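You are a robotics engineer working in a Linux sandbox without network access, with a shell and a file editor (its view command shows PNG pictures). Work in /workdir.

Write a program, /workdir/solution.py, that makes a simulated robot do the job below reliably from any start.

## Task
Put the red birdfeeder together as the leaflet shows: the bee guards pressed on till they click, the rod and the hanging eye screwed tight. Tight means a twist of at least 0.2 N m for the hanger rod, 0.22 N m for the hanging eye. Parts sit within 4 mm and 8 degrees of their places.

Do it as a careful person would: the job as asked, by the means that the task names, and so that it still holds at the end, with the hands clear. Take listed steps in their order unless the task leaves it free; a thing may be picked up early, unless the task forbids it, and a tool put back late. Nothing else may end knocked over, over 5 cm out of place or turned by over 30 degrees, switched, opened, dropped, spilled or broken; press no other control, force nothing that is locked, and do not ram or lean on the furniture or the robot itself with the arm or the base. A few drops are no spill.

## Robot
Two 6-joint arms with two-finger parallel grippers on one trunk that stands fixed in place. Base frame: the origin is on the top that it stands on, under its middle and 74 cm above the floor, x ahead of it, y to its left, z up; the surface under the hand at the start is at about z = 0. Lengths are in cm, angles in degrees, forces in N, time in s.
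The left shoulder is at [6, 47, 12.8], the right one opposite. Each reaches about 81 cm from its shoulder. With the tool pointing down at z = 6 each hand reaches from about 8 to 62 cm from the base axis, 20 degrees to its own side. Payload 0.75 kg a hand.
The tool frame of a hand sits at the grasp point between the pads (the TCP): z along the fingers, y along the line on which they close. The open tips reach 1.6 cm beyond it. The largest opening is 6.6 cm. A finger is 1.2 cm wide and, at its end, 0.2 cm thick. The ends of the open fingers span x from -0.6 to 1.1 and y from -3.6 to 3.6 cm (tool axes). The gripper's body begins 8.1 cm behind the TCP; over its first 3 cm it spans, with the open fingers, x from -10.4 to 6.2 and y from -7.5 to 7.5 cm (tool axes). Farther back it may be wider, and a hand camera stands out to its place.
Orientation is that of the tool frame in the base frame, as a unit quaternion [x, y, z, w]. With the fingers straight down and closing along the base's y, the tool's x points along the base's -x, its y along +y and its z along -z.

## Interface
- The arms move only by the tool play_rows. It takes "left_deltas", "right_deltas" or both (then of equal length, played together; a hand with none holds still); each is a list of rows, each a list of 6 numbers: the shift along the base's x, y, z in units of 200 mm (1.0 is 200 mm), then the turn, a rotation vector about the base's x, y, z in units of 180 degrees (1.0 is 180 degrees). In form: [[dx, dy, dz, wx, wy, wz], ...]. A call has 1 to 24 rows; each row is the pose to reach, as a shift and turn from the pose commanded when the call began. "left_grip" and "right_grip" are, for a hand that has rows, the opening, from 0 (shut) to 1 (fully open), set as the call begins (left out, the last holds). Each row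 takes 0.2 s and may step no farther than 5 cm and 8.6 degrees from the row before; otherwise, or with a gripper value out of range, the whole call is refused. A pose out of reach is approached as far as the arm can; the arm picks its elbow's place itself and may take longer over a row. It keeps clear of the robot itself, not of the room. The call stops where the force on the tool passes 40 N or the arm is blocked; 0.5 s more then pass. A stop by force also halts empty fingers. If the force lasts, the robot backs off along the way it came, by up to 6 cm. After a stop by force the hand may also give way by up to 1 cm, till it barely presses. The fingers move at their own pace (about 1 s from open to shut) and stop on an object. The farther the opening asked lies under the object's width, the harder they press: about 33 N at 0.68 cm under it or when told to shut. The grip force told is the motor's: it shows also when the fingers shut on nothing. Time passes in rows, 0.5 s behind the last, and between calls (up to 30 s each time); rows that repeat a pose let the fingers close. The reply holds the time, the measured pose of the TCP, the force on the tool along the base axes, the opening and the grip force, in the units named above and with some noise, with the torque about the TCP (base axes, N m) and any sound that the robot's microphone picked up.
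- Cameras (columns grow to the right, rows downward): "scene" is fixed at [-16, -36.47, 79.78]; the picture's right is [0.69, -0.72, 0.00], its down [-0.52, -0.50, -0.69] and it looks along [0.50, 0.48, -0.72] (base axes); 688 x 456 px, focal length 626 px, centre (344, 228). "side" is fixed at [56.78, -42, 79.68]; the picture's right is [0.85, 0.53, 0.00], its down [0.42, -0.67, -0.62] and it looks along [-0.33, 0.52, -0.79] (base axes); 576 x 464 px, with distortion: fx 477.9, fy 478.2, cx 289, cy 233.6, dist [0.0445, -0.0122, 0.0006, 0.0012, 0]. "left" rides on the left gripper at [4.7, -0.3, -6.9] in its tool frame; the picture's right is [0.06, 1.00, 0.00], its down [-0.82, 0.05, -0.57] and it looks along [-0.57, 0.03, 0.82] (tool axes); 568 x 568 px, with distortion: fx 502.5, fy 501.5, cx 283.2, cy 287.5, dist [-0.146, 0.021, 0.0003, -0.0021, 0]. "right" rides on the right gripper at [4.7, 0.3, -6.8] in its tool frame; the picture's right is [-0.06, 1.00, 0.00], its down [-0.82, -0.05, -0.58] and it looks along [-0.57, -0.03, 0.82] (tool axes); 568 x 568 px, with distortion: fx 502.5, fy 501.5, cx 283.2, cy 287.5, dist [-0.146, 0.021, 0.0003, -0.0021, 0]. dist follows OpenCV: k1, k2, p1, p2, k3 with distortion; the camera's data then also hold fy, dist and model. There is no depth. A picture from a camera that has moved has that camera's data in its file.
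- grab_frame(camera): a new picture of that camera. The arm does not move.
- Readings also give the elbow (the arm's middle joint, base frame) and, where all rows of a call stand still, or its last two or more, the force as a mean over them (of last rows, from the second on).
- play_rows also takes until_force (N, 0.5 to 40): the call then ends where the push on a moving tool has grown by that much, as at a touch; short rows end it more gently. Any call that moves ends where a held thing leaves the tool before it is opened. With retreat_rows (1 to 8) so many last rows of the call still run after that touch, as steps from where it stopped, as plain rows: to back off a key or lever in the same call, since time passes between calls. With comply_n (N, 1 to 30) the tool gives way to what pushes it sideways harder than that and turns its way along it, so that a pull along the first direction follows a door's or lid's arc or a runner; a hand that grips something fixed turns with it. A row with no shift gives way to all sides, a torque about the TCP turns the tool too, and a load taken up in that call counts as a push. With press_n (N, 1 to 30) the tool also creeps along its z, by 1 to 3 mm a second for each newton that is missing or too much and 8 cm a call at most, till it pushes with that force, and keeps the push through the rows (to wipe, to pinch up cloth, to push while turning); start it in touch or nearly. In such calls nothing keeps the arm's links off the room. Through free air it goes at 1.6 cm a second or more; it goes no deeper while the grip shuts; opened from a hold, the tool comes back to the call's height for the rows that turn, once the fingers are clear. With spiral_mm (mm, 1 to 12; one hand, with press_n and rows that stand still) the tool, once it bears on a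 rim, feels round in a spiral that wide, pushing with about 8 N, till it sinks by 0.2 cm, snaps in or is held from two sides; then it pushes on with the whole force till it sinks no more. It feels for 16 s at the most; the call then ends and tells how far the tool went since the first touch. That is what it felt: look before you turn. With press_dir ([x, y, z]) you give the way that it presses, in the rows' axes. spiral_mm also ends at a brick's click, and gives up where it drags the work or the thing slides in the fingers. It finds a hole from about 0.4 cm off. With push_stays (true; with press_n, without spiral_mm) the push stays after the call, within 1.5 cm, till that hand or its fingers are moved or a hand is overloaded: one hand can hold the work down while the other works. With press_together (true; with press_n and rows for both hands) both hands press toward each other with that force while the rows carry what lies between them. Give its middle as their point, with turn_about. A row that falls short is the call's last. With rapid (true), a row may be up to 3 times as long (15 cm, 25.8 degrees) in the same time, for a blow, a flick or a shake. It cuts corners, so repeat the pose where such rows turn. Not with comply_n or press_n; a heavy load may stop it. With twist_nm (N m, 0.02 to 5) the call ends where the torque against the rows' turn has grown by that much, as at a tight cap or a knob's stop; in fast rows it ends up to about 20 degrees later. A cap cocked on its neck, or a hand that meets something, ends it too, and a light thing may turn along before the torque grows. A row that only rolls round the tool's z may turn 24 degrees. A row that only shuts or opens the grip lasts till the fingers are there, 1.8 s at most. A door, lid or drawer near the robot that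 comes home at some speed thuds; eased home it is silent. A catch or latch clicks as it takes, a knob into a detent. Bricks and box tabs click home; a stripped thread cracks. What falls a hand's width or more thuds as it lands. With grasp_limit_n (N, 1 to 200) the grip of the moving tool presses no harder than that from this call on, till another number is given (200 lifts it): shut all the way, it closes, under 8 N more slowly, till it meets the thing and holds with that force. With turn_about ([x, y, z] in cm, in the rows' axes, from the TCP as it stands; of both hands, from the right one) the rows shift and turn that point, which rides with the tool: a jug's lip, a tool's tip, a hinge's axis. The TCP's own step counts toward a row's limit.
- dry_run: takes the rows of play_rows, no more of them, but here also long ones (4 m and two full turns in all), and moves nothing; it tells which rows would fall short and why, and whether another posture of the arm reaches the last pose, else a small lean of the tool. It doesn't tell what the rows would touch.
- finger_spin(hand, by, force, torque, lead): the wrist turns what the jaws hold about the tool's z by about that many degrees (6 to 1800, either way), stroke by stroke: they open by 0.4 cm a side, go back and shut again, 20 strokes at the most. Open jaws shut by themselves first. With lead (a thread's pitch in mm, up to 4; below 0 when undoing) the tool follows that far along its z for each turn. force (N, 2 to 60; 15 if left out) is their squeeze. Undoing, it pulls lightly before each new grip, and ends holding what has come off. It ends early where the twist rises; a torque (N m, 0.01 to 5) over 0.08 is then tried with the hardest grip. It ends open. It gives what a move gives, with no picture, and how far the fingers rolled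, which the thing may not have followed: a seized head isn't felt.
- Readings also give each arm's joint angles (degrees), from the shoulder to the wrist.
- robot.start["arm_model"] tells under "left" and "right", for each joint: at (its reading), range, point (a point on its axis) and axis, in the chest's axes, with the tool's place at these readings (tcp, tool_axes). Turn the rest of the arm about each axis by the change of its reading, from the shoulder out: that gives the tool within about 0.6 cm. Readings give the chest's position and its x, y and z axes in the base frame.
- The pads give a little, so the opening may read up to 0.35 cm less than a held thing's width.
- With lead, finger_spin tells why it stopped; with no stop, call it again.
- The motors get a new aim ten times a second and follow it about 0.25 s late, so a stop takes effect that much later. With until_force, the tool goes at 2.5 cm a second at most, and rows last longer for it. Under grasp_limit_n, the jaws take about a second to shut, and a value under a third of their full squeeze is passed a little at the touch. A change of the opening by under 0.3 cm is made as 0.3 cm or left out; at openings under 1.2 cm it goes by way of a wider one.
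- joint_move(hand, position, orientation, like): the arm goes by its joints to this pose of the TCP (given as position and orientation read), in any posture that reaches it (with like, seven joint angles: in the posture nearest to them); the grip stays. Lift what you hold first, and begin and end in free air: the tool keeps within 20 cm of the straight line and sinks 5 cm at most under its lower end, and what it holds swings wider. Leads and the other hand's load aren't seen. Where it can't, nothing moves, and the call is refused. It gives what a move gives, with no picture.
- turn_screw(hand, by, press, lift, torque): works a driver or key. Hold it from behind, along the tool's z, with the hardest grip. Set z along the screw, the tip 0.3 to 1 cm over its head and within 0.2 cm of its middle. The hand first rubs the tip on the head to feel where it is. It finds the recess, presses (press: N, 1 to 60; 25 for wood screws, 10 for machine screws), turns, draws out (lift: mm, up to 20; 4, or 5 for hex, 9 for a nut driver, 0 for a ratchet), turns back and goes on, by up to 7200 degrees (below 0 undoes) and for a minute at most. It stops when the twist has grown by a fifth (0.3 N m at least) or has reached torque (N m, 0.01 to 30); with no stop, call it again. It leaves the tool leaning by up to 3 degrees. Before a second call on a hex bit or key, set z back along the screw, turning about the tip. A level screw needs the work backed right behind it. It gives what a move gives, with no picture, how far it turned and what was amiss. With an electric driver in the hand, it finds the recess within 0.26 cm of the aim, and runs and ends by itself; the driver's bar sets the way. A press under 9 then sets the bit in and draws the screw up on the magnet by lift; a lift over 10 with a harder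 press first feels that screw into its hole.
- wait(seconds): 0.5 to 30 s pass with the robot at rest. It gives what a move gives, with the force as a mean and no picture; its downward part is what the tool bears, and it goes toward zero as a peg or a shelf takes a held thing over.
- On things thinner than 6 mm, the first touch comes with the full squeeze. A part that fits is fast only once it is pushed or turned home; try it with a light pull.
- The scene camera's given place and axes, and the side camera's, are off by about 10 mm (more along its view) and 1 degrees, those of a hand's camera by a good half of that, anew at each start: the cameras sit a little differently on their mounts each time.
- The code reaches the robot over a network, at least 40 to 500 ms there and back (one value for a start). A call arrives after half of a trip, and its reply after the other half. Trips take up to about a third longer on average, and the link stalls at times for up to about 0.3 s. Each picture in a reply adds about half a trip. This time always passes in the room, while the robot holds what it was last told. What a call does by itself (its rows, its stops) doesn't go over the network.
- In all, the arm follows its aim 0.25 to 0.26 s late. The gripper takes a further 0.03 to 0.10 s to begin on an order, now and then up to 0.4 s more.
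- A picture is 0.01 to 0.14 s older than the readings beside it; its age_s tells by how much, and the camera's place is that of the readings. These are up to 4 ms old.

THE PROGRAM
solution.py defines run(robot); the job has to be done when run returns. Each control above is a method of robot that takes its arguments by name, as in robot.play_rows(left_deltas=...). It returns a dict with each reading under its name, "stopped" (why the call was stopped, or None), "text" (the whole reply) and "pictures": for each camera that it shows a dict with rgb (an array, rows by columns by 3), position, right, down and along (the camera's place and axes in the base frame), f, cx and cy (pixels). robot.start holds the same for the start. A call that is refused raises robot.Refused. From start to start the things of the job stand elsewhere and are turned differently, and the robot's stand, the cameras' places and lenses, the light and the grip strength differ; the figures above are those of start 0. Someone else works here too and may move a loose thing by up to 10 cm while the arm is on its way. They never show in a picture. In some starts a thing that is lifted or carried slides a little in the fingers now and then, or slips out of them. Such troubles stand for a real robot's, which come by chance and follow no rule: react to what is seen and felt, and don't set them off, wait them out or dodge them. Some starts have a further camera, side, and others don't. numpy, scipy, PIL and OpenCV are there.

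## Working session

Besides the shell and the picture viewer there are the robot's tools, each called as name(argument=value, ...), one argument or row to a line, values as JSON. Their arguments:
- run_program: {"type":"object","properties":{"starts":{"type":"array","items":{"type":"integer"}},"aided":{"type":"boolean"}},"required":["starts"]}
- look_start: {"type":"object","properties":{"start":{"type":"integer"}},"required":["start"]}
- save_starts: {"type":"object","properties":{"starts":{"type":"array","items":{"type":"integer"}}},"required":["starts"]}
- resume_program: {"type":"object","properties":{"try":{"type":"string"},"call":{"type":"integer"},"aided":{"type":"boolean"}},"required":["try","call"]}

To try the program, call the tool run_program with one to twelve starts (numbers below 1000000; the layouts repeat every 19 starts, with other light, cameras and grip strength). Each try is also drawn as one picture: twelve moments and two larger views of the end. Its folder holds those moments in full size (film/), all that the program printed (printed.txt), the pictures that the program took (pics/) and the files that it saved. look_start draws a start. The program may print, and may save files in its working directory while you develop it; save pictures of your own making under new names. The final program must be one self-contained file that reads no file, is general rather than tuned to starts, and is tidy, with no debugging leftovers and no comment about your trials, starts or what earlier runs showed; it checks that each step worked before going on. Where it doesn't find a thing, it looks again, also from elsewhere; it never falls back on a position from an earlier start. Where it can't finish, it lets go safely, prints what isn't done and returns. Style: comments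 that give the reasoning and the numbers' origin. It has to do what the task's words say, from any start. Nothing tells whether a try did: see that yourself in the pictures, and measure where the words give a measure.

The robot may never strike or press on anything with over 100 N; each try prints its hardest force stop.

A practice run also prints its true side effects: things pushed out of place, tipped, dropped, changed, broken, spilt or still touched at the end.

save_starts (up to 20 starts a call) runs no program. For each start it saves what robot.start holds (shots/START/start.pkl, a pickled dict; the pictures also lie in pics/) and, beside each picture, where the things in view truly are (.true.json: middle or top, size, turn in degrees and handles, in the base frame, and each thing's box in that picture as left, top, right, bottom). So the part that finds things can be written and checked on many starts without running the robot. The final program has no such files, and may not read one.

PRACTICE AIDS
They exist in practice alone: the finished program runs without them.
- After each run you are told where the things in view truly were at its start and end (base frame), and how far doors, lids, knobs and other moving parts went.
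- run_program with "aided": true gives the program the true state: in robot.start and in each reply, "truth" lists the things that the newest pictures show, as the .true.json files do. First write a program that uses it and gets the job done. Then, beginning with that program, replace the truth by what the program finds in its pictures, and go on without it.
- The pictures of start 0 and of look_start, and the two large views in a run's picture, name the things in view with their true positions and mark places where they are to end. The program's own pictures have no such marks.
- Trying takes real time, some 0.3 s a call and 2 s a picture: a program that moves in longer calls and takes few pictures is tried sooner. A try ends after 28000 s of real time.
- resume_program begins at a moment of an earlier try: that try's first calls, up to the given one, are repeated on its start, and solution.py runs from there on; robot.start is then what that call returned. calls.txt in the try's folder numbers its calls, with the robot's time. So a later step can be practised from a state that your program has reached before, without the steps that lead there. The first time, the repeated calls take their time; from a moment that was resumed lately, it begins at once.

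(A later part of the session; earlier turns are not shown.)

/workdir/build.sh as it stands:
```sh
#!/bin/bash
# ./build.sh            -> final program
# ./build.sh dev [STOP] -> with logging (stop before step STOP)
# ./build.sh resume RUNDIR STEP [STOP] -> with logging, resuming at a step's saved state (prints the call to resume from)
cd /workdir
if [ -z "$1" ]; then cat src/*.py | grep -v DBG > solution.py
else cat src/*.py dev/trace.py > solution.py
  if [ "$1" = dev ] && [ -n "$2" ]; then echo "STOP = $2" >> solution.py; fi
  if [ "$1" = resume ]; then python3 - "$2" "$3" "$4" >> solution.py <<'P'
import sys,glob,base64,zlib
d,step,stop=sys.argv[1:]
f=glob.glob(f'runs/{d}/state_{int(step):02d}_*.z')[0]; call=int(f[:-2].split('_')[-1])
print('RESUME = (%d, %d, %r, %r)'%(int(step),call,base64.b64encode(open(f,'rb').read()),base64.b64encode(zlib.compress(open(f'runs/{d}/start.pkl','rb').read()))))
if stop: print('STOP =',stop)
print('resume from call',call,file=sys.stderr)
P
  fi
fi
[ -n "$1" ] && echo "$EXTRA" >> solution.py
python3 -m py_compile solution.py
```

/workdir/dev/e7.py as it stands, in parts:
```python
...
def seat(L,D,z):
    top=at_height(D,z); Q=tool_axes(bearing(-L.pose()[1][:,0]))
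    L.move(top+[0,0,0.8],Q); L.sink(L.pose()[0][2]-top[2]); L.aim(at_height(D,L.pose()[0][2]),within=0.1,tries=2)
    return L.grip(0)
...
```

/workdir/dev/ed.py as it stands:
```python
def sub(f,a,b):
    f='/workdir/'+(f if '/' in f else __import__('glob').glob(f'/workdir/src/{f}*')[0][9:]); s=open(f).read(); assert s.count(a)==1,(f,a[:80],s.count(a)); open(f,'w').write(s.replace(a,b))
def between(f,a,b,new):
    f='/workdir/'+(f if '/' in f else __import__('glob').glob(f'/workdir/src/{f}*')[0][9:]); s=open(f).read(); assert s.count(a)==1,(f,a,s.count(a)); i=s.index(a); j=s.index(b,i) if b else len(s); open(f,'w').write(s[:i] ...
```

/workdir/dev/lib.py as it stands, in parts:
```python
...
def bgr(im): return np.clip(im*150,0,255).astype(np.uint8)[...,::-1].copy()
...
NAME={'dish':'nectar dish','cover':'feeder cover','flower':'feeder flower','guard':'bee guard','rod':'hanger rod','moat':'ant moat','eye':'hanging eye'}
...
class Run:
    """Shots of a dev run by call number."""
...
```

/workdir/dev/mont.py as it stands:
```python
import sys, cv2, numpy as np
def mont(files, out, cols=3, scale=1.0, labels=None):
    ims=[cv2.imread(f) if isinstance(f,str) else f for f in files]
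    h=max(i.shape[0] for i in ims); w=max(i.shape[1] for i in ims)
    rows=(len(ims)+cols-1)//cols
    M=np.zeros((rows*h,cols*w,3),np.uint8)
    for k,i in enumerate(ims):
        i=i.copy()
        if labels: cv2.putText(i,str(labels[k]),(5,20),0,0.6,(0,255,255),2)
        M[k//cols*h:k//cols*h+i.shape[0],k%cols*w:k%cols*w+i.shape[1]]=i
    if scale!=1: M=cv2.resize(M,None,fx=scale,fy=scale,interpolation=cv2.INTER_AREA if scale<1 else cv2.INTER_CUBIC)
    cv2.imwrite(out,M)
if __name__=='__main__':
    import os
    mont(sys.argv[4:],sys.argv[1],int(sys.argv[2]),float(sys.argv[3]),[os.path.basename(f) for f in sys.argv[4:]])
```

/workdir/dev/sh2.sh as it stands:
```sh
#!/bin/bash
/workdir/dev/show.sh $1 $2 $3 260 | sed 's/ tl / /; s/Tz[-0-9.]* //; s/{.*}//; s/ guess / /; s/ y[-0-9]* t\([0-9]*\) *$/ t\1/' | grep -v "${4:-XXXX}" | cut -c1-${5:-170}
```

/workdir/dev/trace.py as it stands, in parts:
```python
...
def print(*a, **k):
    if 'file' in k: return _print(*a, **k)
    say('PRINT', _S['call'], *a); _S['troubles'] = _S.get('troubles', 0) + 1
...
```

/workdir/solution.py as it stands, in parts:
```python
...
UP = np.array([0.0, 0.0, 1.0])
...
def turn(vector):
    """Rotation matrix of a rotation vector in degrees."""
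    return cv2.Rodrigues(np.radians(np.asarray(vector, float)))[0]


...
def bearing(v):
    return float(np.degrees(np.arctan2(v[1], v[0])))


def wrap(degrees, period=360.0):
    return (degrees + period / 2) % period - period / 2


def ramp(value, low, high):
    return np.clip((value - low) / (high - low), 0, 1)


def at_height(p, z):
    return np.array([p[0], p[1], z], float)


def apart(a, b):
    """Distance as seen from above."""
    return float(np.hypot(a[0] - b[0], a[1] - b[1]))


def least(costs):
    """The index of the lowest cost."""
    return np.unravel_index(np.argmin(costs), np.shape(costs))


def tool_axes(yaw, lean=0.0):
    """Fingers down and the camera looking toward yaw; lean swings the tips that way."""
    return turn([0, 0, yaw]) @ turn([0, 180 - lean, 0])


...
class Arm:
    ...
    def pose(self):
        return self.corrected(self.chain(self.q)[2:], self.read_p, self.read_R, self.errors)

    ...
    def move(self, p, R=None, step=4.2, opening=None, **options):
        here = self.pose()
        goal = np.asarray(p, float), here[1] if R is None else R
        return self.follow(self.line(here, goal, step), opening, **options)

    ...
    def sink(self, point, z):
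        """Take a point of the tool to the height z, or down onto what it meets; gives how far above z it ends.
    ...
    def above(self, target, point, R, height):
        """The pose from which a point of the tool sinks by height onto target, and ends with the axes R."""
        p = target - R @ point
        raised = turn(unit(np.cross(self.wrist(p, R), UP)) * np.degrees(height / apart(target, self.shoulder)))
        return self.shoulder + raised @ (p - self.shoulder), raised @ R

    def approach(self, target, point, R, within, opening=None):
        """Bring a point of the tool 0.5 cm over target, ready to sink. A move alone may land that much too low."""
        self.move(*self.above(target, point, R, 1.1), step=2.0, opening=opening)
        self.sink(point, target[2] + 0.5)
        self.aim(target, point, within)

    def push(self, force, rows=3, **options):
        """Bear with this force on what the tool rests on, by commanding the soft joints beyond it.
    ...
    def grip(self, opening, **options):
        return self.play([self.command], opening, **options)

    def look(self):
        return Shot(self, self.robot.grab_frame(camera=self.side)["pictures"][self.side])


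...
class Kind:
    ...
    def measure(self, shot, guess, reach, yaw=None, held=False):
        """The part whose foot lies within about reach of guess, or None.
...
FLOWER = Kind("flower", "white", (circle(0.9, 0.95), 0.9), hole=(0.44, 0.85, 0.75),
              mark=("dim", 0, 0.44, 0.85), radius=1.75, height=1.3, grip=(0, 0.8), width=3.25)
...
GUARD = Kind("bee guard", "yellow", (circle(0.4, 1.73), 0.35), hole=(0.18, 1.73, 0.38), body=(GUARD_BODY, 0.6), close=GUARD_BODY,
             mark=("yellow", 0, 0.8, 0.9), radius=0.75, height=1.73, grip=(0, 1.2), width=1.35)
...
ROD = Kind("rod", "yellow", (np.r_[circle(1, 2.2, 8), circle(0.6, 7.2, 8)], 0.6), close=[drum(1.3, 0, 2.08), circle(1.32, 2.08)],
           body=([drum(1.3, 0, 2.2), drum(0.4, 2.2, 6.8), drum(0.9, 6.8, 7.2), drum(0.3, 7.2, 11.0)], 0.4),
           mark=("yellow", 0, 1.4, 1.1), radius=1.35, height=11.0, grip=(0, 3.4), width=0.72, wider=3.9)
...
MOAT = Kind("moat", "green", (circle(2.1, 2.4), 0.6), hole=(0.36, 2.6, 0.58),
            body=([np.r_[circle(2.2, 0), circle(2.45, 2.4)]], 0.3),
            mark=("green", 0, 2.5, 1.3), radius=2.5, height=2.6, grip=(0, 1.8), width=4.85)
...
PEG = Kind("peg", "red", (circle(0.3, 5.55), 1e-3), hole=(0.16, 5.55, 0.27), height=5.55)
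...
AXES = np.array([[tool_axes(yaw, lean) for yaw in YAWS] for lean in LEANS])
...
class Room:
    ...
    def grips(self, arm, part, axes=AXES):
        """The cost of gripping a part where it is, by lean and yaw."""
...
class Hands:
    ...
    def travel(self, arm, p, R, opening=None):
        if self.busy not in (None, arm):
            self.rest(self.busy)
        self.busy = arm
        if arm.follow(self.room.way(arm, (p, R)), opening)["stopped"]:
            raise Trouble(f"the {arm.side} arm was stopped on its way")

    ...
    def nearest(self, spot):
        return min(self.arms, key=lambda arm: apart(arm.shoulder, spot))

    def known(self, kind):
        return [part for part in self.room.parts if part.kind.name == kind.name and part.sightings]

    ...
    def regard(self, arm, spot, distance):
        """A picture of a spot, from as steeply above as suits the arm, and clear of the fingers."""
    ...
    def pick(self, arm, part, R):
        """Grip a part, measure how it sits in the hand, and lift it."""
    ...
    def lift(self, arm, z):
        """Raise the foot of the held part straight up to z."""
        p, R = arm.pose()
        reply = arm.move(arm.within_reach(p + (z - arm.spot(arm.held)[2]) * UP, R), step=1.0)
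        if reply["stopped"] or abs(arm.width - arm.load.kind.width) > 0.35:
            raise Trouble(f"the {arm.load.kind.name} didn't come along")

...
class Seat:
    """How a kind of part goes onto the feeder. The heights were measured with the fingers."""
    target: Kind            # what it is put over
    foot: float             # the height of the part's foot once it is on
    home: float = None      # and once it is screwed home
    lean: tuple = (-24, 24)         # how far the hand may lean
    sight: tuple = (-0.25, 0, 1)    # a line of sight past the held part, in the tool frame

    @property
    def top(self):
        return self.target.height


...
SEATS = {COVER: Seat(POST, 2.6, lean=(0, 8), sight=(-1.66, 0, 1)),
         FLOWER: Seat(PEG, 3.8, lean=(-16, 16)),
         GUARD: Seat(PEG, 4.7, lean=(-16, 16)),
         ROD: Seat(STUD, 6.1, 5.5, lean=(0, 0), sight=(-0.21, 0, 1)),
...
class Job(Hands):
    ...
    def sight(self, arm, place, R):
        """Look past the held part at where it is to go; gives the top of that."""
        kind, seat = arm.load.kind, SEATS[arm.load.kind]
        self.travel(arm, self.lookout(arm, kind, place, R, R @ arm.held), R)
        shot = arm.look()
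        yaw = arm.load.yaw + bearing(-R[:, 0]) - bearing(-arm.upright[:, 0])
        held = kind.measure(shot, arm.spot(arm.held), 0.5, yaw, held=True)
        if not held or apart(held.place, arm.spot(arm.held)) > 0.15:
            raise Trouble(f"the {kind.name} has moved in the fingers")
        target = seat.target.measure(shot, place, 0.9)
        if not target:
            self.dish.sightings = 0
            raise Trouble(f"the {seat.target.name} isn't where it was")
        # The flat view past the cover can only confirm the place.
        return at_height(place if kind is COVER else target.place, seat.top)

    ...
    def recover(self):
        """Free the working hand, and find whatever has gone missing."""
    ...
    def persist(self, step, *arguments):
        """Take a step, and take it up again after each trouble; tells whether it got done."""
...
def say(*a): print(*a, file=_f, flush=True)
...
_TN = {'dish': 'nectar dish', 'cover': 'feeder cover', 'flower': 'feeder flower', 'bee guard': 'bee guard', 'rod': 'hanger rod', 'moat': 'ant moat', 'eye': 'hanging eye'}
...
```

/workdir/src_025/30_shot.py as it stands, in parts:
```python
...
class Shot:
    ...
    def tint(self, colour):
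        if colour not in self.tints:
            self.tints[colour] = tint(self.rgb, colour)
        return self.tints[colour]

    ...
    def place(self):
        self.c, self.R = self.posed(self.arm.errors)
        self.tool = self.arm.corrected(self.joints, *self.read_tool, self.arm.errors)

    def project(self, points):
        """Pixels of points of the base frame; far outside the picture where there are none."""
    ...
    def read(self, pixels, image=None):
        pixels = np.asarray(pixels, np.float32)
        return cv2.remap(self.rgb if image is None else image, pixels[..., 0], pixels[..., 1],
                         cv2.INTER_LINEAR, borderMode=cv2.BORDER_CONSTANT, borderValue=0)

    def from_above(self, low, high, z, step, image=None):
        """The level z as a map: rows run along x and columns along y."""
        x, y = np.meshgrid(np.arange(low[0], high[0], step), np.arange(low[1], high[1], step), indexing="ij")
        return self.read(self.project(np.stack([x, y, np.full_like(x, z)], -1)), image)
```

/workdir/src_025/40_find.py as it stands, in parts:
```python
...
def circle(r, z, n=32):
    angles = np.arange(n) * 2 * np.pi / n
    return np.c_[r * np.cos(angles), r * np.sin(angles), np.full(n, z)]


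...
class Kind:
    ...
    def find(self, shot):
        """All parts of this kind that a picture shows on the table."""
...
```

View /tmp/a.png

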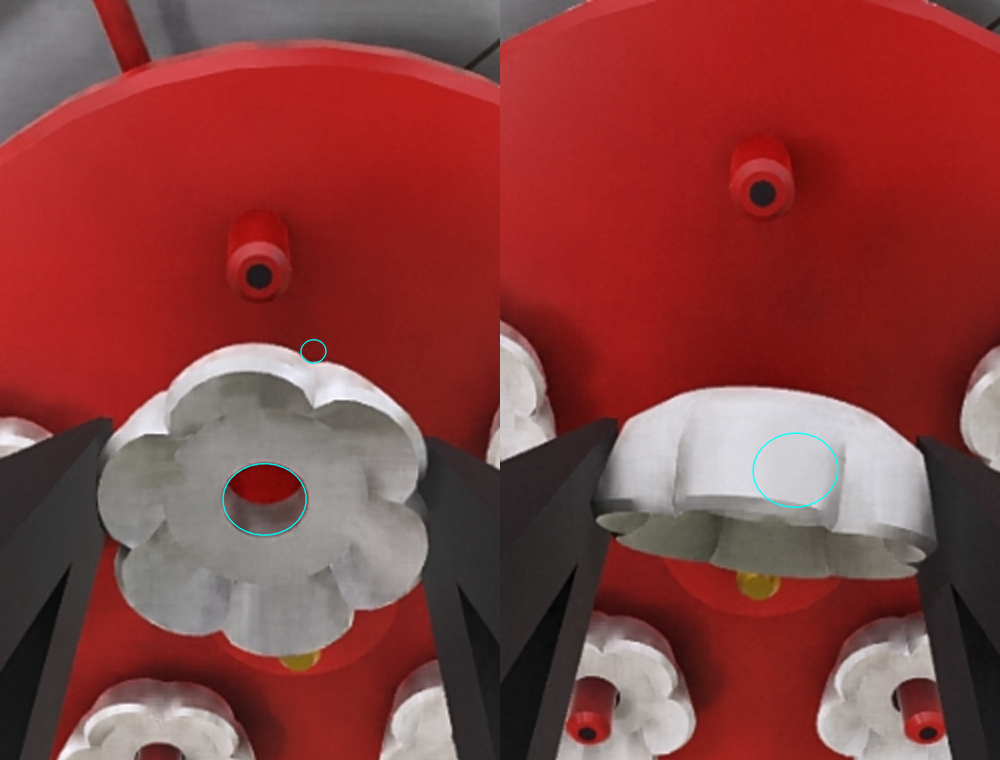

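```bash
cd /workdir/dev && python3 - <<'E'
from ed import *
sub('20','''        """Bring a point of the tool 0.5 cm over target, ready to sink. A move alone may land that much too low."""
        self.move(*self.above(target, point, R, 1.1), step=2.0, opening=opening)
''','''        """Bring a point of the tool 0.5 cm over target, ready to sink.

        A move alone may land 0.6 cm too low, and 1.4 cm with the arm stretched out.
        """
        self.move(*self.above(target, point, R, 1.1 + ramp(apart(target, self.shoulder), 38, 60)), step=2.0, opening=opening)
''')
sub('80','''    sight: tuple = (-0.25, 0, 1)    # a line of sight past the held part, in the tool frame
''','''    sight: tuple = (-0.25, 0, 1)    # a line of sight past the held part, in the tool frame
    doubt: float = 0.9      # how far around its known place the target is sought; a peg's is known to 0.3 cm
''')
sub('80','Seat(PEG, 3.8, lean=(-16, 16))','Seat(PEG, 3.8, lean=(-16, 16), doubt=0.45)')
sub('80','Seat(PEG, 4.7, lean=(-16, 16))','Seat(PEG, 4.7, lean=(-16, 16), doubt=0.45)')
sub('80','seat.target.measure(shot, place, 0.9)','seat.target.measure(shot, place, seat.doubt)')
E
cat > x1.py <<'E'

def _exp(robot):
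    job = Job(robot); job.persist(job.survey)
    def drop(kind, z, lean):
        part = max(job.known(kind), key=lambda p: min(apart(p.place, o.place) - o.kind.radius for o in job.room.parts if o is not p) - abs(apart(p.place, job.nearest(p.place).shoulder) - 40) / 3)
        arm = job.nearest(part.place); cost = job.room.grips(arm, part); R = AXES[least(cost)]
        job.pick(arm, part, R); job.lift(arm, z)
        if lean: arm.move(arm.pose()[0], turn(R[:, 1] * lean) @ R)
        arm.grip(6.6); arm.load = None; arm.grip(6.6)
        shot = job.regard(arm, part.place, 28); arm.grip(6.6)
        T = sorted([t for t in _S['truth'] if t['name'] == _TN[kind.name] and all(apart(t['centre'], o.place) > 1.2 for o in job.room.parts)], key=lambda t: apart(t['centre'], part.place))
        say('DROPPED', kind.name, z, lean, part.place, T[:1], 'shot', shot.call)
        if T and T[0]['tilt'] > 20:
            spot = at_height(T[0]['centre'], 0)
            for yaw in (0, 100, 200):
                Rr = tool_axes(wrap(bearing(spot - arm.shoulder) + yaw - 100), -20)
                try: job.travel(arm, spot + 1.0 * UP - 7 * Rr[:, 2] + (4 * UP if kind is ROD else 0), Rr, 6.6); arm.look()
                except Trouble: pass
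    for kind, z, lean in ((GUARD, 2, 0), (GUARD, 5, 0), (GUARD, 8, 10), (GUARD, 3, 35), (FLOWER, 3, 0), (FLOWER, 8, 0), (FLOWER, 8, 25), (MOAT, 12, 0), (ROD, 2.5, 0)):
        try: drop(kind, z, lean)
        except Trouble as t: say('TROUBLE', t); job.recover()
_run0 = _exp
E
cd .. && ./build.sh dev && cat dev/x1.py >> solution.py && python3 -m py_compile solution.py
```

```text
(no output)
```

run_program(
  starts=[19,26,30],
  aided=true,
)

```text
start 19: the program ran to its end; ended at 298 s after 214 calls; force stops 0; side effects: none; picture: runs/026_start19/film.png
truly, at the start (base frame, cm): nectar dish middle [28.1, 19.8, 3.4], turned -5.0 degrees; feeder cover middle [35.0, 43.7, 1.5], turned 90.0 degrees; feeder flower middle [19.9, 4.1, 0.7], turned -106.0 degrees; feeder flower middle [53.5, -11.8, 0.7], turned -121.0 degrees; feeder flower middle [40.1, -12.5, 0.7], turned -47.0 degrees; feeder flower middle [46.6, -3.1, 0.7], turned -19.0 degrees; feeder flower middle [38.8, -5.3, 0.7], turned -101.0 degrees; ant moat middle [51.4, 45.4, 1.3], turned 118.0 degrees; bee guard middle [31.4, 5.7, 0.9], turned -106.0 degrees; bee guard middle [18.1, -3.0, 0.9], turned -1.0 degrees; bee guard middle [26.8, -13.6, 0.9], turned -170.0 degrees; bee guard middle [42.7, -19.5, 0.9], turned 169.0 degrees; bee guard middle [32.5, -10.8, 0.9], turned -152.0 degrees; hanger rod middle [46.8, 28.6, 5.5], turned 54.0 degrees; hanging eye middle [39.7, 3.8, 1.2], turned 116.0 degrees; foam sieve middle [24.0, -28.0, 1.4], turned -90.0 degrees
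truly, at the end (base frame, cm): nectar dish middle [28.1, 19.8, 3.4], turned -5.0 degrees; feeder cover middle [35.0, 43.7, 1.5], turned 90.0 degrees; feeder flower middle [25.0, 3.7, 0.7], turned -41.0 degrees; feeder flower middle [53.7, -12.7, 0.7], turned -127.0 degrees; feeder flower middle [35.1, -19.9, 0.7], turned 90.0 degrees; feeder flower middle [46.6, -3.1, 0.7], turned -19.0 degrees; feeder flower middle [38.8, -5.3, 0.7], turned -101.0 degrees; ant moat middle [52.0, 39.0, 1.3], turned 116.0 degrees; bee guard middle [31.4, 5.7, 0.9], turned -106.0 degrees; bee guard middle [12.7, -22.7, 0.7], turned -151.0 degrees; bee guard middle [26.0, -15.2, 0.7], turned 72.0 degrees; bee guard middle [38.5, -21.2, 0.7], turned -23.0 degrees; bee guard middle [32.6, -10.9, 0.9], turned -154.0 degrees; hanger rod middle [46.7, 28.4, 5.5], turned 51.0 degrees; hanging eye middle [39.7, 3.8, 1.2], turned 116.0 degrees; juicer base middle [34.0, -58.0, 7.6], turned -90.0 degrees

start 26: the program ran to its end; ended at 308 s after 216 calls; force stops 0; side effects: none; picture: runs/026_start26/film.png
truly, at the start (base frame, cm): nectar dish middle [29.7, 6.8, 3.4], turned -99.0 degrees; feeder cover middle [15.0, 29.4, 1.5], turned -18.0 degrees; feeder flower middle [11.9, -10.9, 0.7], turned -52.0 degrees; feeder flower middle [41.8, -13.5, 0.7], turned 0.0 degrees; feeder flower middle [21.2, -16.6, 0.7], turned -34.0 degrees; feeder flower middle [49.4, -19.5, 0.7], turned 101.0 degrees; feeder flower middle [34.5, -20.7, 0.7], turned -32.0 degrees; ant moat middle [57.3, 25.4, 1.3], turned 153.0 degrees; bee guard middle [18.0, -22.4, 0.9], turned 146.0 degrees; bee guard middle [45.5, 9.9, 0.9], turned -27.0 degrees; bee guard middle [36.7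, -26.2, 0.9], turned -41.0 degrees; bee guard middle [40.7, -21.2, 0.9], turned -145.0 degrees; bee guard middle [15.5, -17.8, 0.9], turned -140.0 degrees; hanger rod middle [48.9, 17.8, 5.5], turned 98.0 degrees; hanging eye middle [31.1, -13.7, 1.2], turned 41.0 degrees; juicing bowl middle [39.5, -41.4, 3.1], turned -90.0 degrees
truly, at the end (base frame, cm):

start 30: the program ran to its end; ended at 299 s after 212 calls; force stops 0; side effects: none; picture: runs/026_start30/film.png
truly, at the start (base frame, cm): nectar dish middle [34.0, 2.0, 3.4], turned -90.0 degrees; feeder cover middle [23.8, 23.1, 1.5], turned 74.0 degrees; feeder flower middle [19.3, 9.2, 0.7], turned -27.0 degrees; feeder flower middle [32.1, -11.9, 0.7], turned -168.0 degrees; feeder flower middle [42.2, -22.0, 0.7], turned 15.0 degrees; feeder flower middle [51.6, -25.1, 0.7], turned 118.0 degrees; feeder flower middle [17.6, -22.3, 0.7], turned 11.0 degrees; ant moat middle [46.7, 39.3, 1.3], turned 13.0 degrees; bee guard middle [49.5, -18.2, 0.9], turned -26.0 degrees; bee guard middle [13.9, -6.8, 0.9], turned -136.0 degrees; bee guard middle [49.7, 5.4, 0.9], turned -177.0 degrees; bee guard middle [44.0, -31.3, 0.9], turned 166.0 degrees; bee guard middle [49.4, -2.7, 0.9], turned 85.0 degrees; hanger rod middle [40.0, 20.8, 5.5], turned 80.0 degrees; hanging eye middle [30.4, -21.3, 1.2], turned 171.0 degrees; birdfeeder leaflet middle [64.0, 10.5, 13.3], turned -85.0 degrees
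truly, at the end (base frame, cm): nectar dish middle [34.0, 2.0, 3.4], turned -90.0 degrees; feeder cover middle [23.8, 23.1, 1.5], turned 74.0 degrees; feeder flower middle [19.3, 9.2, 0.7], turned -27.0 degrees; feeder flower middle [32.1, -11.9, 0.7], turned -168.0 degrees; feeder flower middle [42.0, -28.4, 0.7], turned 25.0 degrees; feeder flower middle [51.8, -17.5, 0.7], turned 42.0 degrees; feeder flower middle [17.6, -22.3, 0.7], turned 11.0 degrees; ant moat middle [46.7, 39.0, 1.3], turned 11.0 degrees; bee guard middle [41.4, -18.7, 0.9], turned -118.0 degrees; bee guard middle [14.4, -6.4, 0.9], turned -136.0 degrees; bee guard middle [48.1, 10.5, 0.9], turned -162.0 degrees; bee guard middle [42.2, -40.8, 0.7], turned -148.0 degrees; bee guard middle [49.4, -2.7, 0.9], turned 85.0 degrees; hanger rod middle [40.2, 20.7, 5.5], turned 76.0 degrees; hanging eye middle [30.4, -21.3, 1.2], turned 171.0 degrees; juicing bowl middle [39.4, -46.3, 3.1], turned -90.0 degrees
```

```bash
cd /workdir; grep -h "DROPPED\|TROUBLE" runs/026_start19/log.txt | head -2 | cut -c1-500; for n in 19 26 30; do grep -h "DROPPED\|TROUBLE" runs/026_start$n/log.txt | sed "s/'name.*'centre'//; s/'size.*'yaw'//; s/'foot_top_z.*'tilt'//" | cut -c1-170; done
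```

```text
DROPPED bee guard 2 0 [ 26.87 -13.58  -0.  ] [{'name': 'bee guard', 'centre': [26.0, -15.2, 0.7], 'size': [1.5, 1.5, 1.7], 'yaw': 72.0, 'tilt': 90, 'foot_top_z': [-0.2, 1.7]}] shot 53
DROPPED bee guard 5 0 [ 32.53 -10.72   0.  ] [{'name': 'bee guard', 'centre': [32.6, -10.9, 0.9], 'size': [1.5, 1.5, 1.7], 'yaw': -154.0, 'tilt': 0, 'foot_top_z': [0.0, 1.7]}] shot 74
DROPPED bee guard 2 0 [ 26.87 -13.58  -0.  ] [{: [26.0, -15.2, 0.7], : 72.0, 'tilt': 90, 'foot_top_z': [-0.2, 1.7]}] shot 53
DROPPED bee guard 5 0 [ 32.53 -10.72   0.  ] [{: [32.6, -10.9, 0.9], : -154.0, 'tilt': 0, 'foot_top_z': [0.0, 1.7]}] shot 74
DROPPED bee guard 8 10 [18.13 -2.99  0.  ] [{: [26.0, -15.2, 0.7], : 72.0, 'tilt': 90, 'foot_top_z': [-0.2, 1.7]}] shot 92
DROPPED bee guard 3 35 [ 42.77 -19.37   0.  ] [{: [38.4, -20.8, 0.7], : -23.0, 'tilt': 90, 'foot_top_z': [-0.2, 1.7]}] shot 114
DROPPED flower 3 0 [19.99  4.18  0.  ] [{: [25.0, 3.7, 0.7], : -41.0, 'tilt': 180, 'foot_top_z': [0.0, 1.3]}] shot 137
DROPPED flower 8 0 [ 53.57 -11.6   -0.  ] [{: [53.7, -12.7, 0.7], : -127.0, 'tilt': 0, 'foot_top_z': [0.0, 1.3]}] shot 162
DROPPED flower 8 25 [ 40.2  -12.44   0.  ] [{: [35.1, -19.9, 0.7], : 90.0, 'tilt': 0, 'foot_top_z': [0.0, 1.3]}] shot 179
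DROPPED moat 12 0 [51.4  45.62 -0.  ] [{: [52.0, 39.0, 1.3], : 116.0, 'tilt': 0, 'foot_top_z': [0.0, 2.6]}] shot 196
DROPPED rod 2.5 0 [46.81 28.76 -0.  ] [{: [46.7, 28.4, 5.5], : 51.0, 'tilt': 0, 'foot_top_z': [0.0, 11.0]}] shot 213
DROPPED bee guard 2 0 [ 36.96 -25.96   0.  ] [{: [38.2, -31.1, 0.7], : -172.0, 'tilt': 90, 'foot_top_z': [-0.2, 1.7]}] shot 63
DROPPED bee guard 5 0 [ 40.89 -20.94  -0.  ] [{: [40.7, -21.1, 0.9], : -140.0, 'tilt': 0, 'foot_top_z': [0.0, 1.7]}] shot 85
DROPPED bee guard 8 10 [45.49 10.03  0.  ] [{: [44.6, 15.7, 0.9], : -32.0, 'tilt': 0, 'foot_top_z': [0.0, 1.7]}] shot 107
DROPPED bee guard 3 35 [ 15.65 -17.7   -0.  ] [{: [40.7, -21.1, 0.9], : -140.0, 'tilt': 0, 'foot_top_z': [0.0, 1.7]}] shot 125
DROPPED flower 3 0 [ 11.98 -10.9    0.  ] [{: [11.7, -10.9, 0.7], : -52.0, 'tilt': 0, 'foot_top_z': [0.0, 1.3]}] shot 140
DROPPED flower 8 0 [ 41.98 -13.28   0.  ] [{: [41.3, -13.9, 0.7], : 4.0, 'tilt': 0, 'foot_top_z': [0.0, 1.3]}] shot 155
DROPPED flower 8 25 [ 49.6  -19.29   0.  ] [{: [45.1, -22.5, 0.7], : 91.0, 'tilt': 0, 'foot_top_z': [0.0, 1.3]}] shot 173
DROPPED moat 12 0 [57.14 25.64 -0.  ] [{: [57.1, 22.8, 1.3], : -136.0, 'tilt': 180, 'foot_top_z': [0.0, 2.6]}] shot 191
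DROPPED rod 2.5 0 [48.76 17.96 -0.  ] [{: [48.9, 17.8, 5.5], : 98.0, 'tilt': 0, 'foot_top_z': [0.0, 11.0]}] shot 215
DROPPED bee guard 2 0 [13.68 -7.01 -0.  ] [{: [14.4, -6.4, 0.9], : -136.0, 'tilt': 0, 'foot_top_z': [0.0, 1.7]}] shot 53
DROPPED bee guard 5 0 [ 43.67 -31.54  -0.  ] [{: [42.2, -40.8, 0.7], : -148.0, 'tilt': 90, 'foot_top_z': [-0.2, 1.7]}] shot 70
DROPPED bee guard 8 10 [ 49.26 -18.44  -0.  ] [{: [41.2, -18.8, 0.9], : -118.0, 'tilt': 180, 'foot_top_z': [0.0, 1.7]}] shot 95
TROUBLE a pose is out of reach
DROPPED flower 3 0 [ 41.3 -22.7   0. ] [{: [41.9, -22.4, 0.7], : 29.0, 'tilt': 0, 'foot_top_z': [0.0, 1.3]}] shot 143
TROUBLE the flower didn't come along
DROPPED flower 8 25 [ 41.59 -22.64   0.  ] [{: [42.0, -28.4, 0.7], : 25.0, 'tilt': 0, 'foot_top_z': [0.0, 1.3]}] shot 178
DROPPED moat 12 0 [46.74 39.04 -0.  ] [{: [46.7, 39.0, 1.3], : 11.0, 'tilt': 0, 'foot_top_z': [0.0, 2.6]}] shot 194
DROPPED rod 2.5 0 [39.97 20.53 -0.  ] [{: [40.2, 20.7, 5.5], : 76.0, 'tilt': 0, 'foot_top_z': [0.0, 11.0]}] shot 211
```

```bash
cd /workdir && grep -n "TROUBLE" runs/026_start30/log.txt; awk '/DROPPED flower 3/,/DROPPED flower 8/' runs/026_start30/log.txt | head -24 | sed 's/ tl / /; s/Tz[-0-9.]* //' | cut -c1-230; grep -h -B1 -A1 "lift<pick.*w0.0" runs/020_start31/log.txt runs/023_start43/log.txt | cut -c1-330
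```

```text
106:TROUBLE a pose is out of reach
148:TROUBLE the flower didn't come along
DROPPED flower 3 0 [ 41.3 -22.7   0. ] [{'name': 'feeder flower', 'centre': [41.9, -22.4, 0.7], 'size': [3.5, 3.3, 1.3], 'yaw': 29.0, 'tilt': 0, 'foot_top_z': [0.0, 1.3]}] shot 143
> pick 144 right flower[ 51.33 -25.39   0.  ] lean0
  145 222 r travel<pick [ 51.81 -25.6    6.97] [-0.3 -0.3] y30 F [-3.7 -1.2 -1.5] w6.56  
  MEAS 147 pick<drop flower  guess [ 51.33 -25.39   0.  ] -> [-0.06  0.03]  hole:0.69,0.95 probe:1.11 T[ 51.6 -25.1   0. ] y118 t0
  148 224 r approach<pick [ 51.28 -24.99   3.47] [1.1 0.5] y30 F [ 0.3 -1.1  0.4] w5.46  
  149 225 r nod<sink [ 51.11 -25.     2.57] [0.4 0.2] y30 F [-0.3 -0.5  1.2] w5.46  
  150 226 r aim<approach [ 51.43 -25.16   2.38] [ 1.4 -0.3] y30 F [1.2 0.5 0.3] w5.46  
  151 227 r aim<approach [ 51.44 -25.16   2.34] [ 1.4 -0.4] y30 F [-3.  -1.4  0.9] w5.46  
  152 228 r aim<approach [ 51.61 -25.21   2.28] [ 1.8 -0.5] y30 F [ 0.4 -0.5  0.8] w5.46  
  153 229 r nod<sink [ 51.42 -25.3    2.05] [ 1.2 -0.8] y31 F [-2.9 -1.   0.9] w5.46  
  154 230 r grip<pick [ 51.51 -25.26   2.06] [ 1.4 -0.7] y31 F [-2.1 -1.5  2.4] w3.32  
  MEAS 155 pick<drop flower held guess [ 51.27 -25.36   0.  ] -> [-0.03 -0.13]  held:0.75 T[ 51.5 -25.2   0. ] y118 t0
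  156 232 r lift<pick [ 51.65 -25.16   3.83] [ 1.4 -0.6] y31 F [ 0.   0.4 -2. ] w3.32 foot [ 51.36 -25.35   1.8 ] T[ 51.7 -25.1   1.8] y118 t0 
  157 234 r lift<drop [ 51.74 -25.13  10.28] [ 1.6 -0.6] y31 F [-0.6  0.2 -1.3] w0.00 foot [ 51.46 -25.32   8.24] T[ 51.5 -18.   -0.3] y42 t18  stopped in row 7 (right hand): the held thing left the tool; the commanded pose is now
TROUBLE the flower didn't come along
> recover 157
  158 235 r grip<recover [ 51.74 -25.13  10.3 ] [ 1.6 -0.6] y31 F [-0.7 -1.2 -0.1] w0.00 foot [ 51.46 -25.32   8.26] T[ 51.8 -17.5   0. ] y42 t0 
  159 237 r grip<recover [ 51.73 -25.13  10.3 ] [ 1.6 -0.6] y31 F [-0.3  0.5 -0.6] w2.20  
  160 237 r recover<run [ 51.66 -25.17  11.38] [ 1.  -0.8] y31 F [ 1.  -0.1 -1.5] w2.20  
> search 161 flower [ 51.46 -25.32   0.  ]
  162 241 r travel<regard [ 47.8  -27.92  18.2 ] [-8.3 -4.6] y30 F [ 1.   0.9 -1.8] w6.56  
> pick 163 right flower[ 41.67 -22.57   0.  ] lean0
  164 244 r travel<pick [ 41.54 -22.41   6.67] [-0.6 -0.3] y60 F [ 2.9  2.6 -0.1] w6.56  
  MEAS 166 pick<drop flower  guess [ 41.67 -22.57   0.  ] -> [-0.08 -0.07]  hole:0.71,0.95 probe:1.11 T[ 41.9 -22.4   0. ] y29 t0
  MEAS 498 pick<carry eye held guess [ 41.67 -22.19  -0.  ] -> [ 0. -0.] yaw 80/80 body:0.37 probe:2.24 T[ 41.3 -22.5   0. ] y170 t90
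  499 708 r lift<pick [ 41.93 -20.89   3.75] tl [ -5.4 -29.7] y80 F [-0.1  0.4 -2.4] Tz-0.02 w0.00 foot [ 41.62 -22.21   1.68] T[ 41.5 -21.9  -0.3] y171 t90  stops so far: 1, the hardest at 40 N stopped in row 3 (right hand): the held thing left the tool; the commanded pose is now the measured one
PRINT 499 Trouble: the eye didn't come along.
--
  MEAS 516 pick<carry eye held guess [ 41.69 -16.92  -0.  ] -> [-0.05 -0.04] yaw 317/320 body:0.40 probe:2.00 T[ 42.1 -17.    0. ] y47 t90
  517 822 r lift<pick [ 42.83 -17.86   3.8 ] tl [-23.2  19.2] y-40 F [-0.4 -0.4 -0.8] Tz-0.03 w0.00 foot [ 41.96 -16.87   2.12] T[ 42.9 -17.5  -0.9] y47 t105  stopped in row 3 (right hand): the held thing left the tool; the commanded pose is now the measured one
PRINT 517 Trouble: the eye didn't come along.
```

```bash
cd /workdir/dev && cat > t61.py <<'E'
from lib import *
out=[]
for n,nm,c0 in ((19,'guard',53),(19,'guard',114),(26,'guard',63),(30,'guard',70),(30,'guard',95),(19,'flower',137),(26,'moat',191)):
    r=Run(f'026_start{n}'); calls=[c for c in r.meta if c>=c0][:4]; row=[]
    for c in calls:
        S=r.shot(c); T=[t for t in S.meta['truth'] if t['name']==NAME[nm] and t['tilt']>20]
        T.sort(key=lambda t:np.linalg.norm(S.project(np.array(t['centre']))-284))
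        im=np.zeros((150,150,3),np.uint8)
        if T:
            P=np.array(T[0]['centre']); px=S.project(P); s=S.focal[0]/np.linalg.norm(P-S.c)*{'guard':3.6,'flower':6,'moat':8}[nm]
            im=cv2.resize(cv2.getRectSubPix(bgr(S.rgb),(int(s),int(s)),tuple(px)),(150,150),interpolation=cv2.INTER_CUBIC)
            cv2.putText(im,'%d y%d'%(c,T[0]['yaw']),(2,12),0,0.4,(255,255,0),1)
        row.append(im)
    out.append(np.vstack(row))
cv2.imwrite('/tmp/a.png',np.hstack(out))
E
OMP_NUM_THREADS=1 python3 t61.py
```

```text
(no output)
```

View /tmp/a.png

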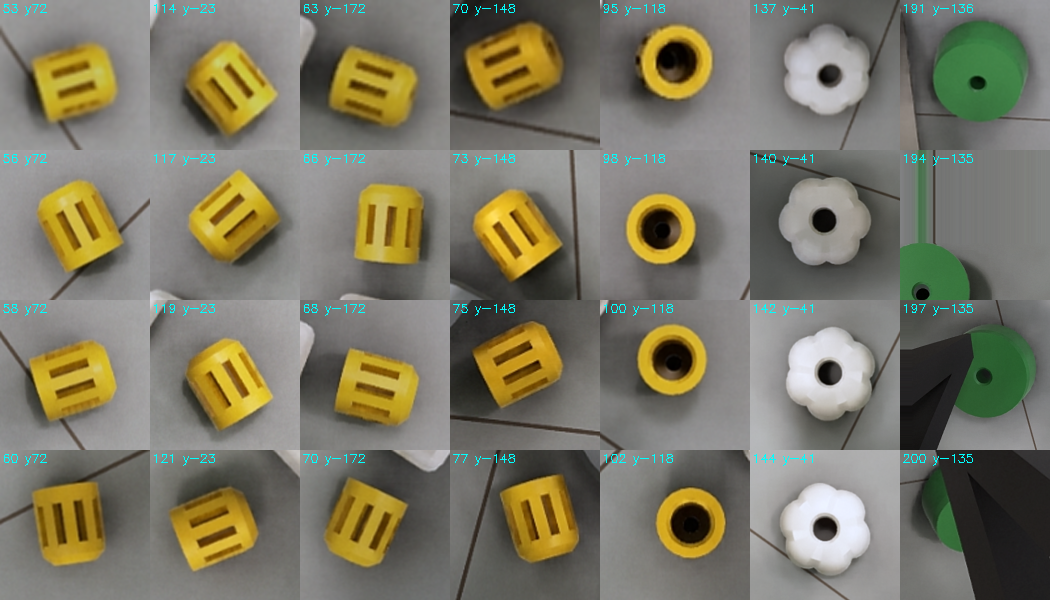

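```bash
cd /workdir/dev; cat > t62.py <<'E'
from lib import *
tiles=[];P=[]
def add(S,place,tag):
    im=bgr(S.from_above(place[:2]-2.4,place[:2]+2.4,1.2,0.05)); cv2.putText(im,tag,(1,9),0,0.33,(255,0,0),1); tiles.append(im[:96,:96])
for n in range(54,66):
    r=Run(f'025_start{n}'); k=0
    for c,m in r.meta.items():
        for nm,g,reach,yaw,held in m.get('meas',[]):
            if nm=='FLOWER' and not held and k<2:
                S=r.shot(c); p=FLOWER.measure(S,g,1.2)
                if p: add(S,p.place,f'{n} {c}'); k+=1
    k=0
    for c in list(r.meta)[8:16]:
        S=r.shot(c)
        for p in FLOWER.find(S)[:1]:
            if k<2: add(S,p.place,f'{n} {c} {S.c[2]:.0f}'); k+=1
r=Run('026_start19')
for c in r.meta:
    if c>=137:
        S=r.shot(c); p=FLOWER.measure(S,np.array([25.0,3.8,0]),0.9)
        if p: add(S,p.place,f'UP {c}')
while len(tiles)%11: tiles.append(tiles[0]*0)
cv2.imwrite('/tmp/a.png',np.vstack([np.hstack(tiles[k:k+11]) for k in range(0,len(tiles),11)]))
E
OMP_NUM_THREADS=1 python3 t62.py
```

```text
(no output)
```

View /tmp/a.png

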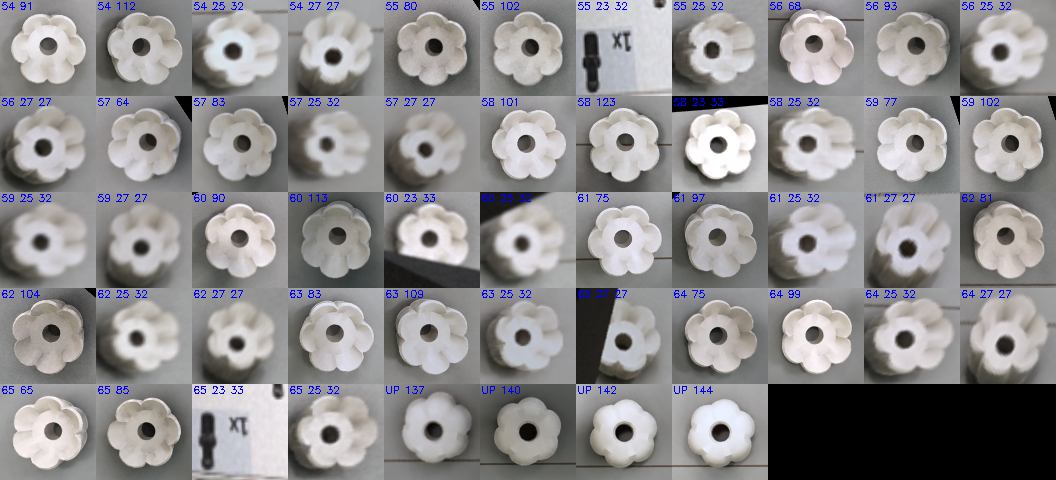

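```bash
cd /workdir/dev && cat > t63.py <<'E'
from lib import *
def feat(S,place):
    rings=place+np.array([circle(r,1.3,48) for r in np.arange(1.1,2.01,0.04)])
    B=S.read(S.project(rings),1-S.tint('dim'))
    k=3
    ridge=(B[k:-k]-np.maximum(B[:-2*k],B[2*k:])).max(0)/B.mean()
    return np.median(ridge),ridge.mean(),np.percentile(ridge,75),np.linalg.norm(place-S.c)
F=[]
for d in sorted(glob.glob('/workdir/runs/02[35]_start*')):
    r=Run(os.path.basename(d))
    for c,m in r.meta.items():
        for nm,g,reach,yaw,held in m.get('meas',[]):
            if nm=='FLOWER' and not held:
                S=r.shot(c); p=FLOWER.measure(S,g,1.2)
                if p: F.append((*feat(S,p.place),int(d[-2:]),c))
F=np.array(F); np.set_printoptions(precision=3); print(len(F)); print(np.percentile(F[:,:4],[0,2,10,50,100],axis=0)); print(F[np.argsort(F[:,1])[:4]])
r=Run('026_start19')
for c in r.meta:
    if c>=137:
        S=r.shot(c); p=FLOWER.measure(S,np.array([25.0,3.8,0]),0.9)
        if p: print(c,np.array(feat(S,p.place)))
E
OMP_NUM_THREADS=1 python3 t63.py
```

```text
132
[[ 0.007  0.014  0.014 13.33 ]
 [ 0.018  0.046  0.062 13.475]
 [ 0.031  0.059  0.095 13.777]
 [ 0.045  0.096  0.166 14.473]
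 [ 0.103  0.174  0.335 16.073]]
[[  0.007   0.014   0.014  15.493  52.     65.   ]
 [  0.018   0.041   0.07   15.812  61.    186.   ]
 [  0.018   0.046   0.07   13.655  63.    165.   ]
 [  0.034   0.047   0.06   14.156  48.    178.   ]]
137 [-0.019 -0.015 -0.002 28.574]
140 [-0.001  0.004  0.022 15.553]
142 [-0.014 -0.012 -0.005 15.802]
144 [-0.012 -0.013 -0.006 15.646]
```

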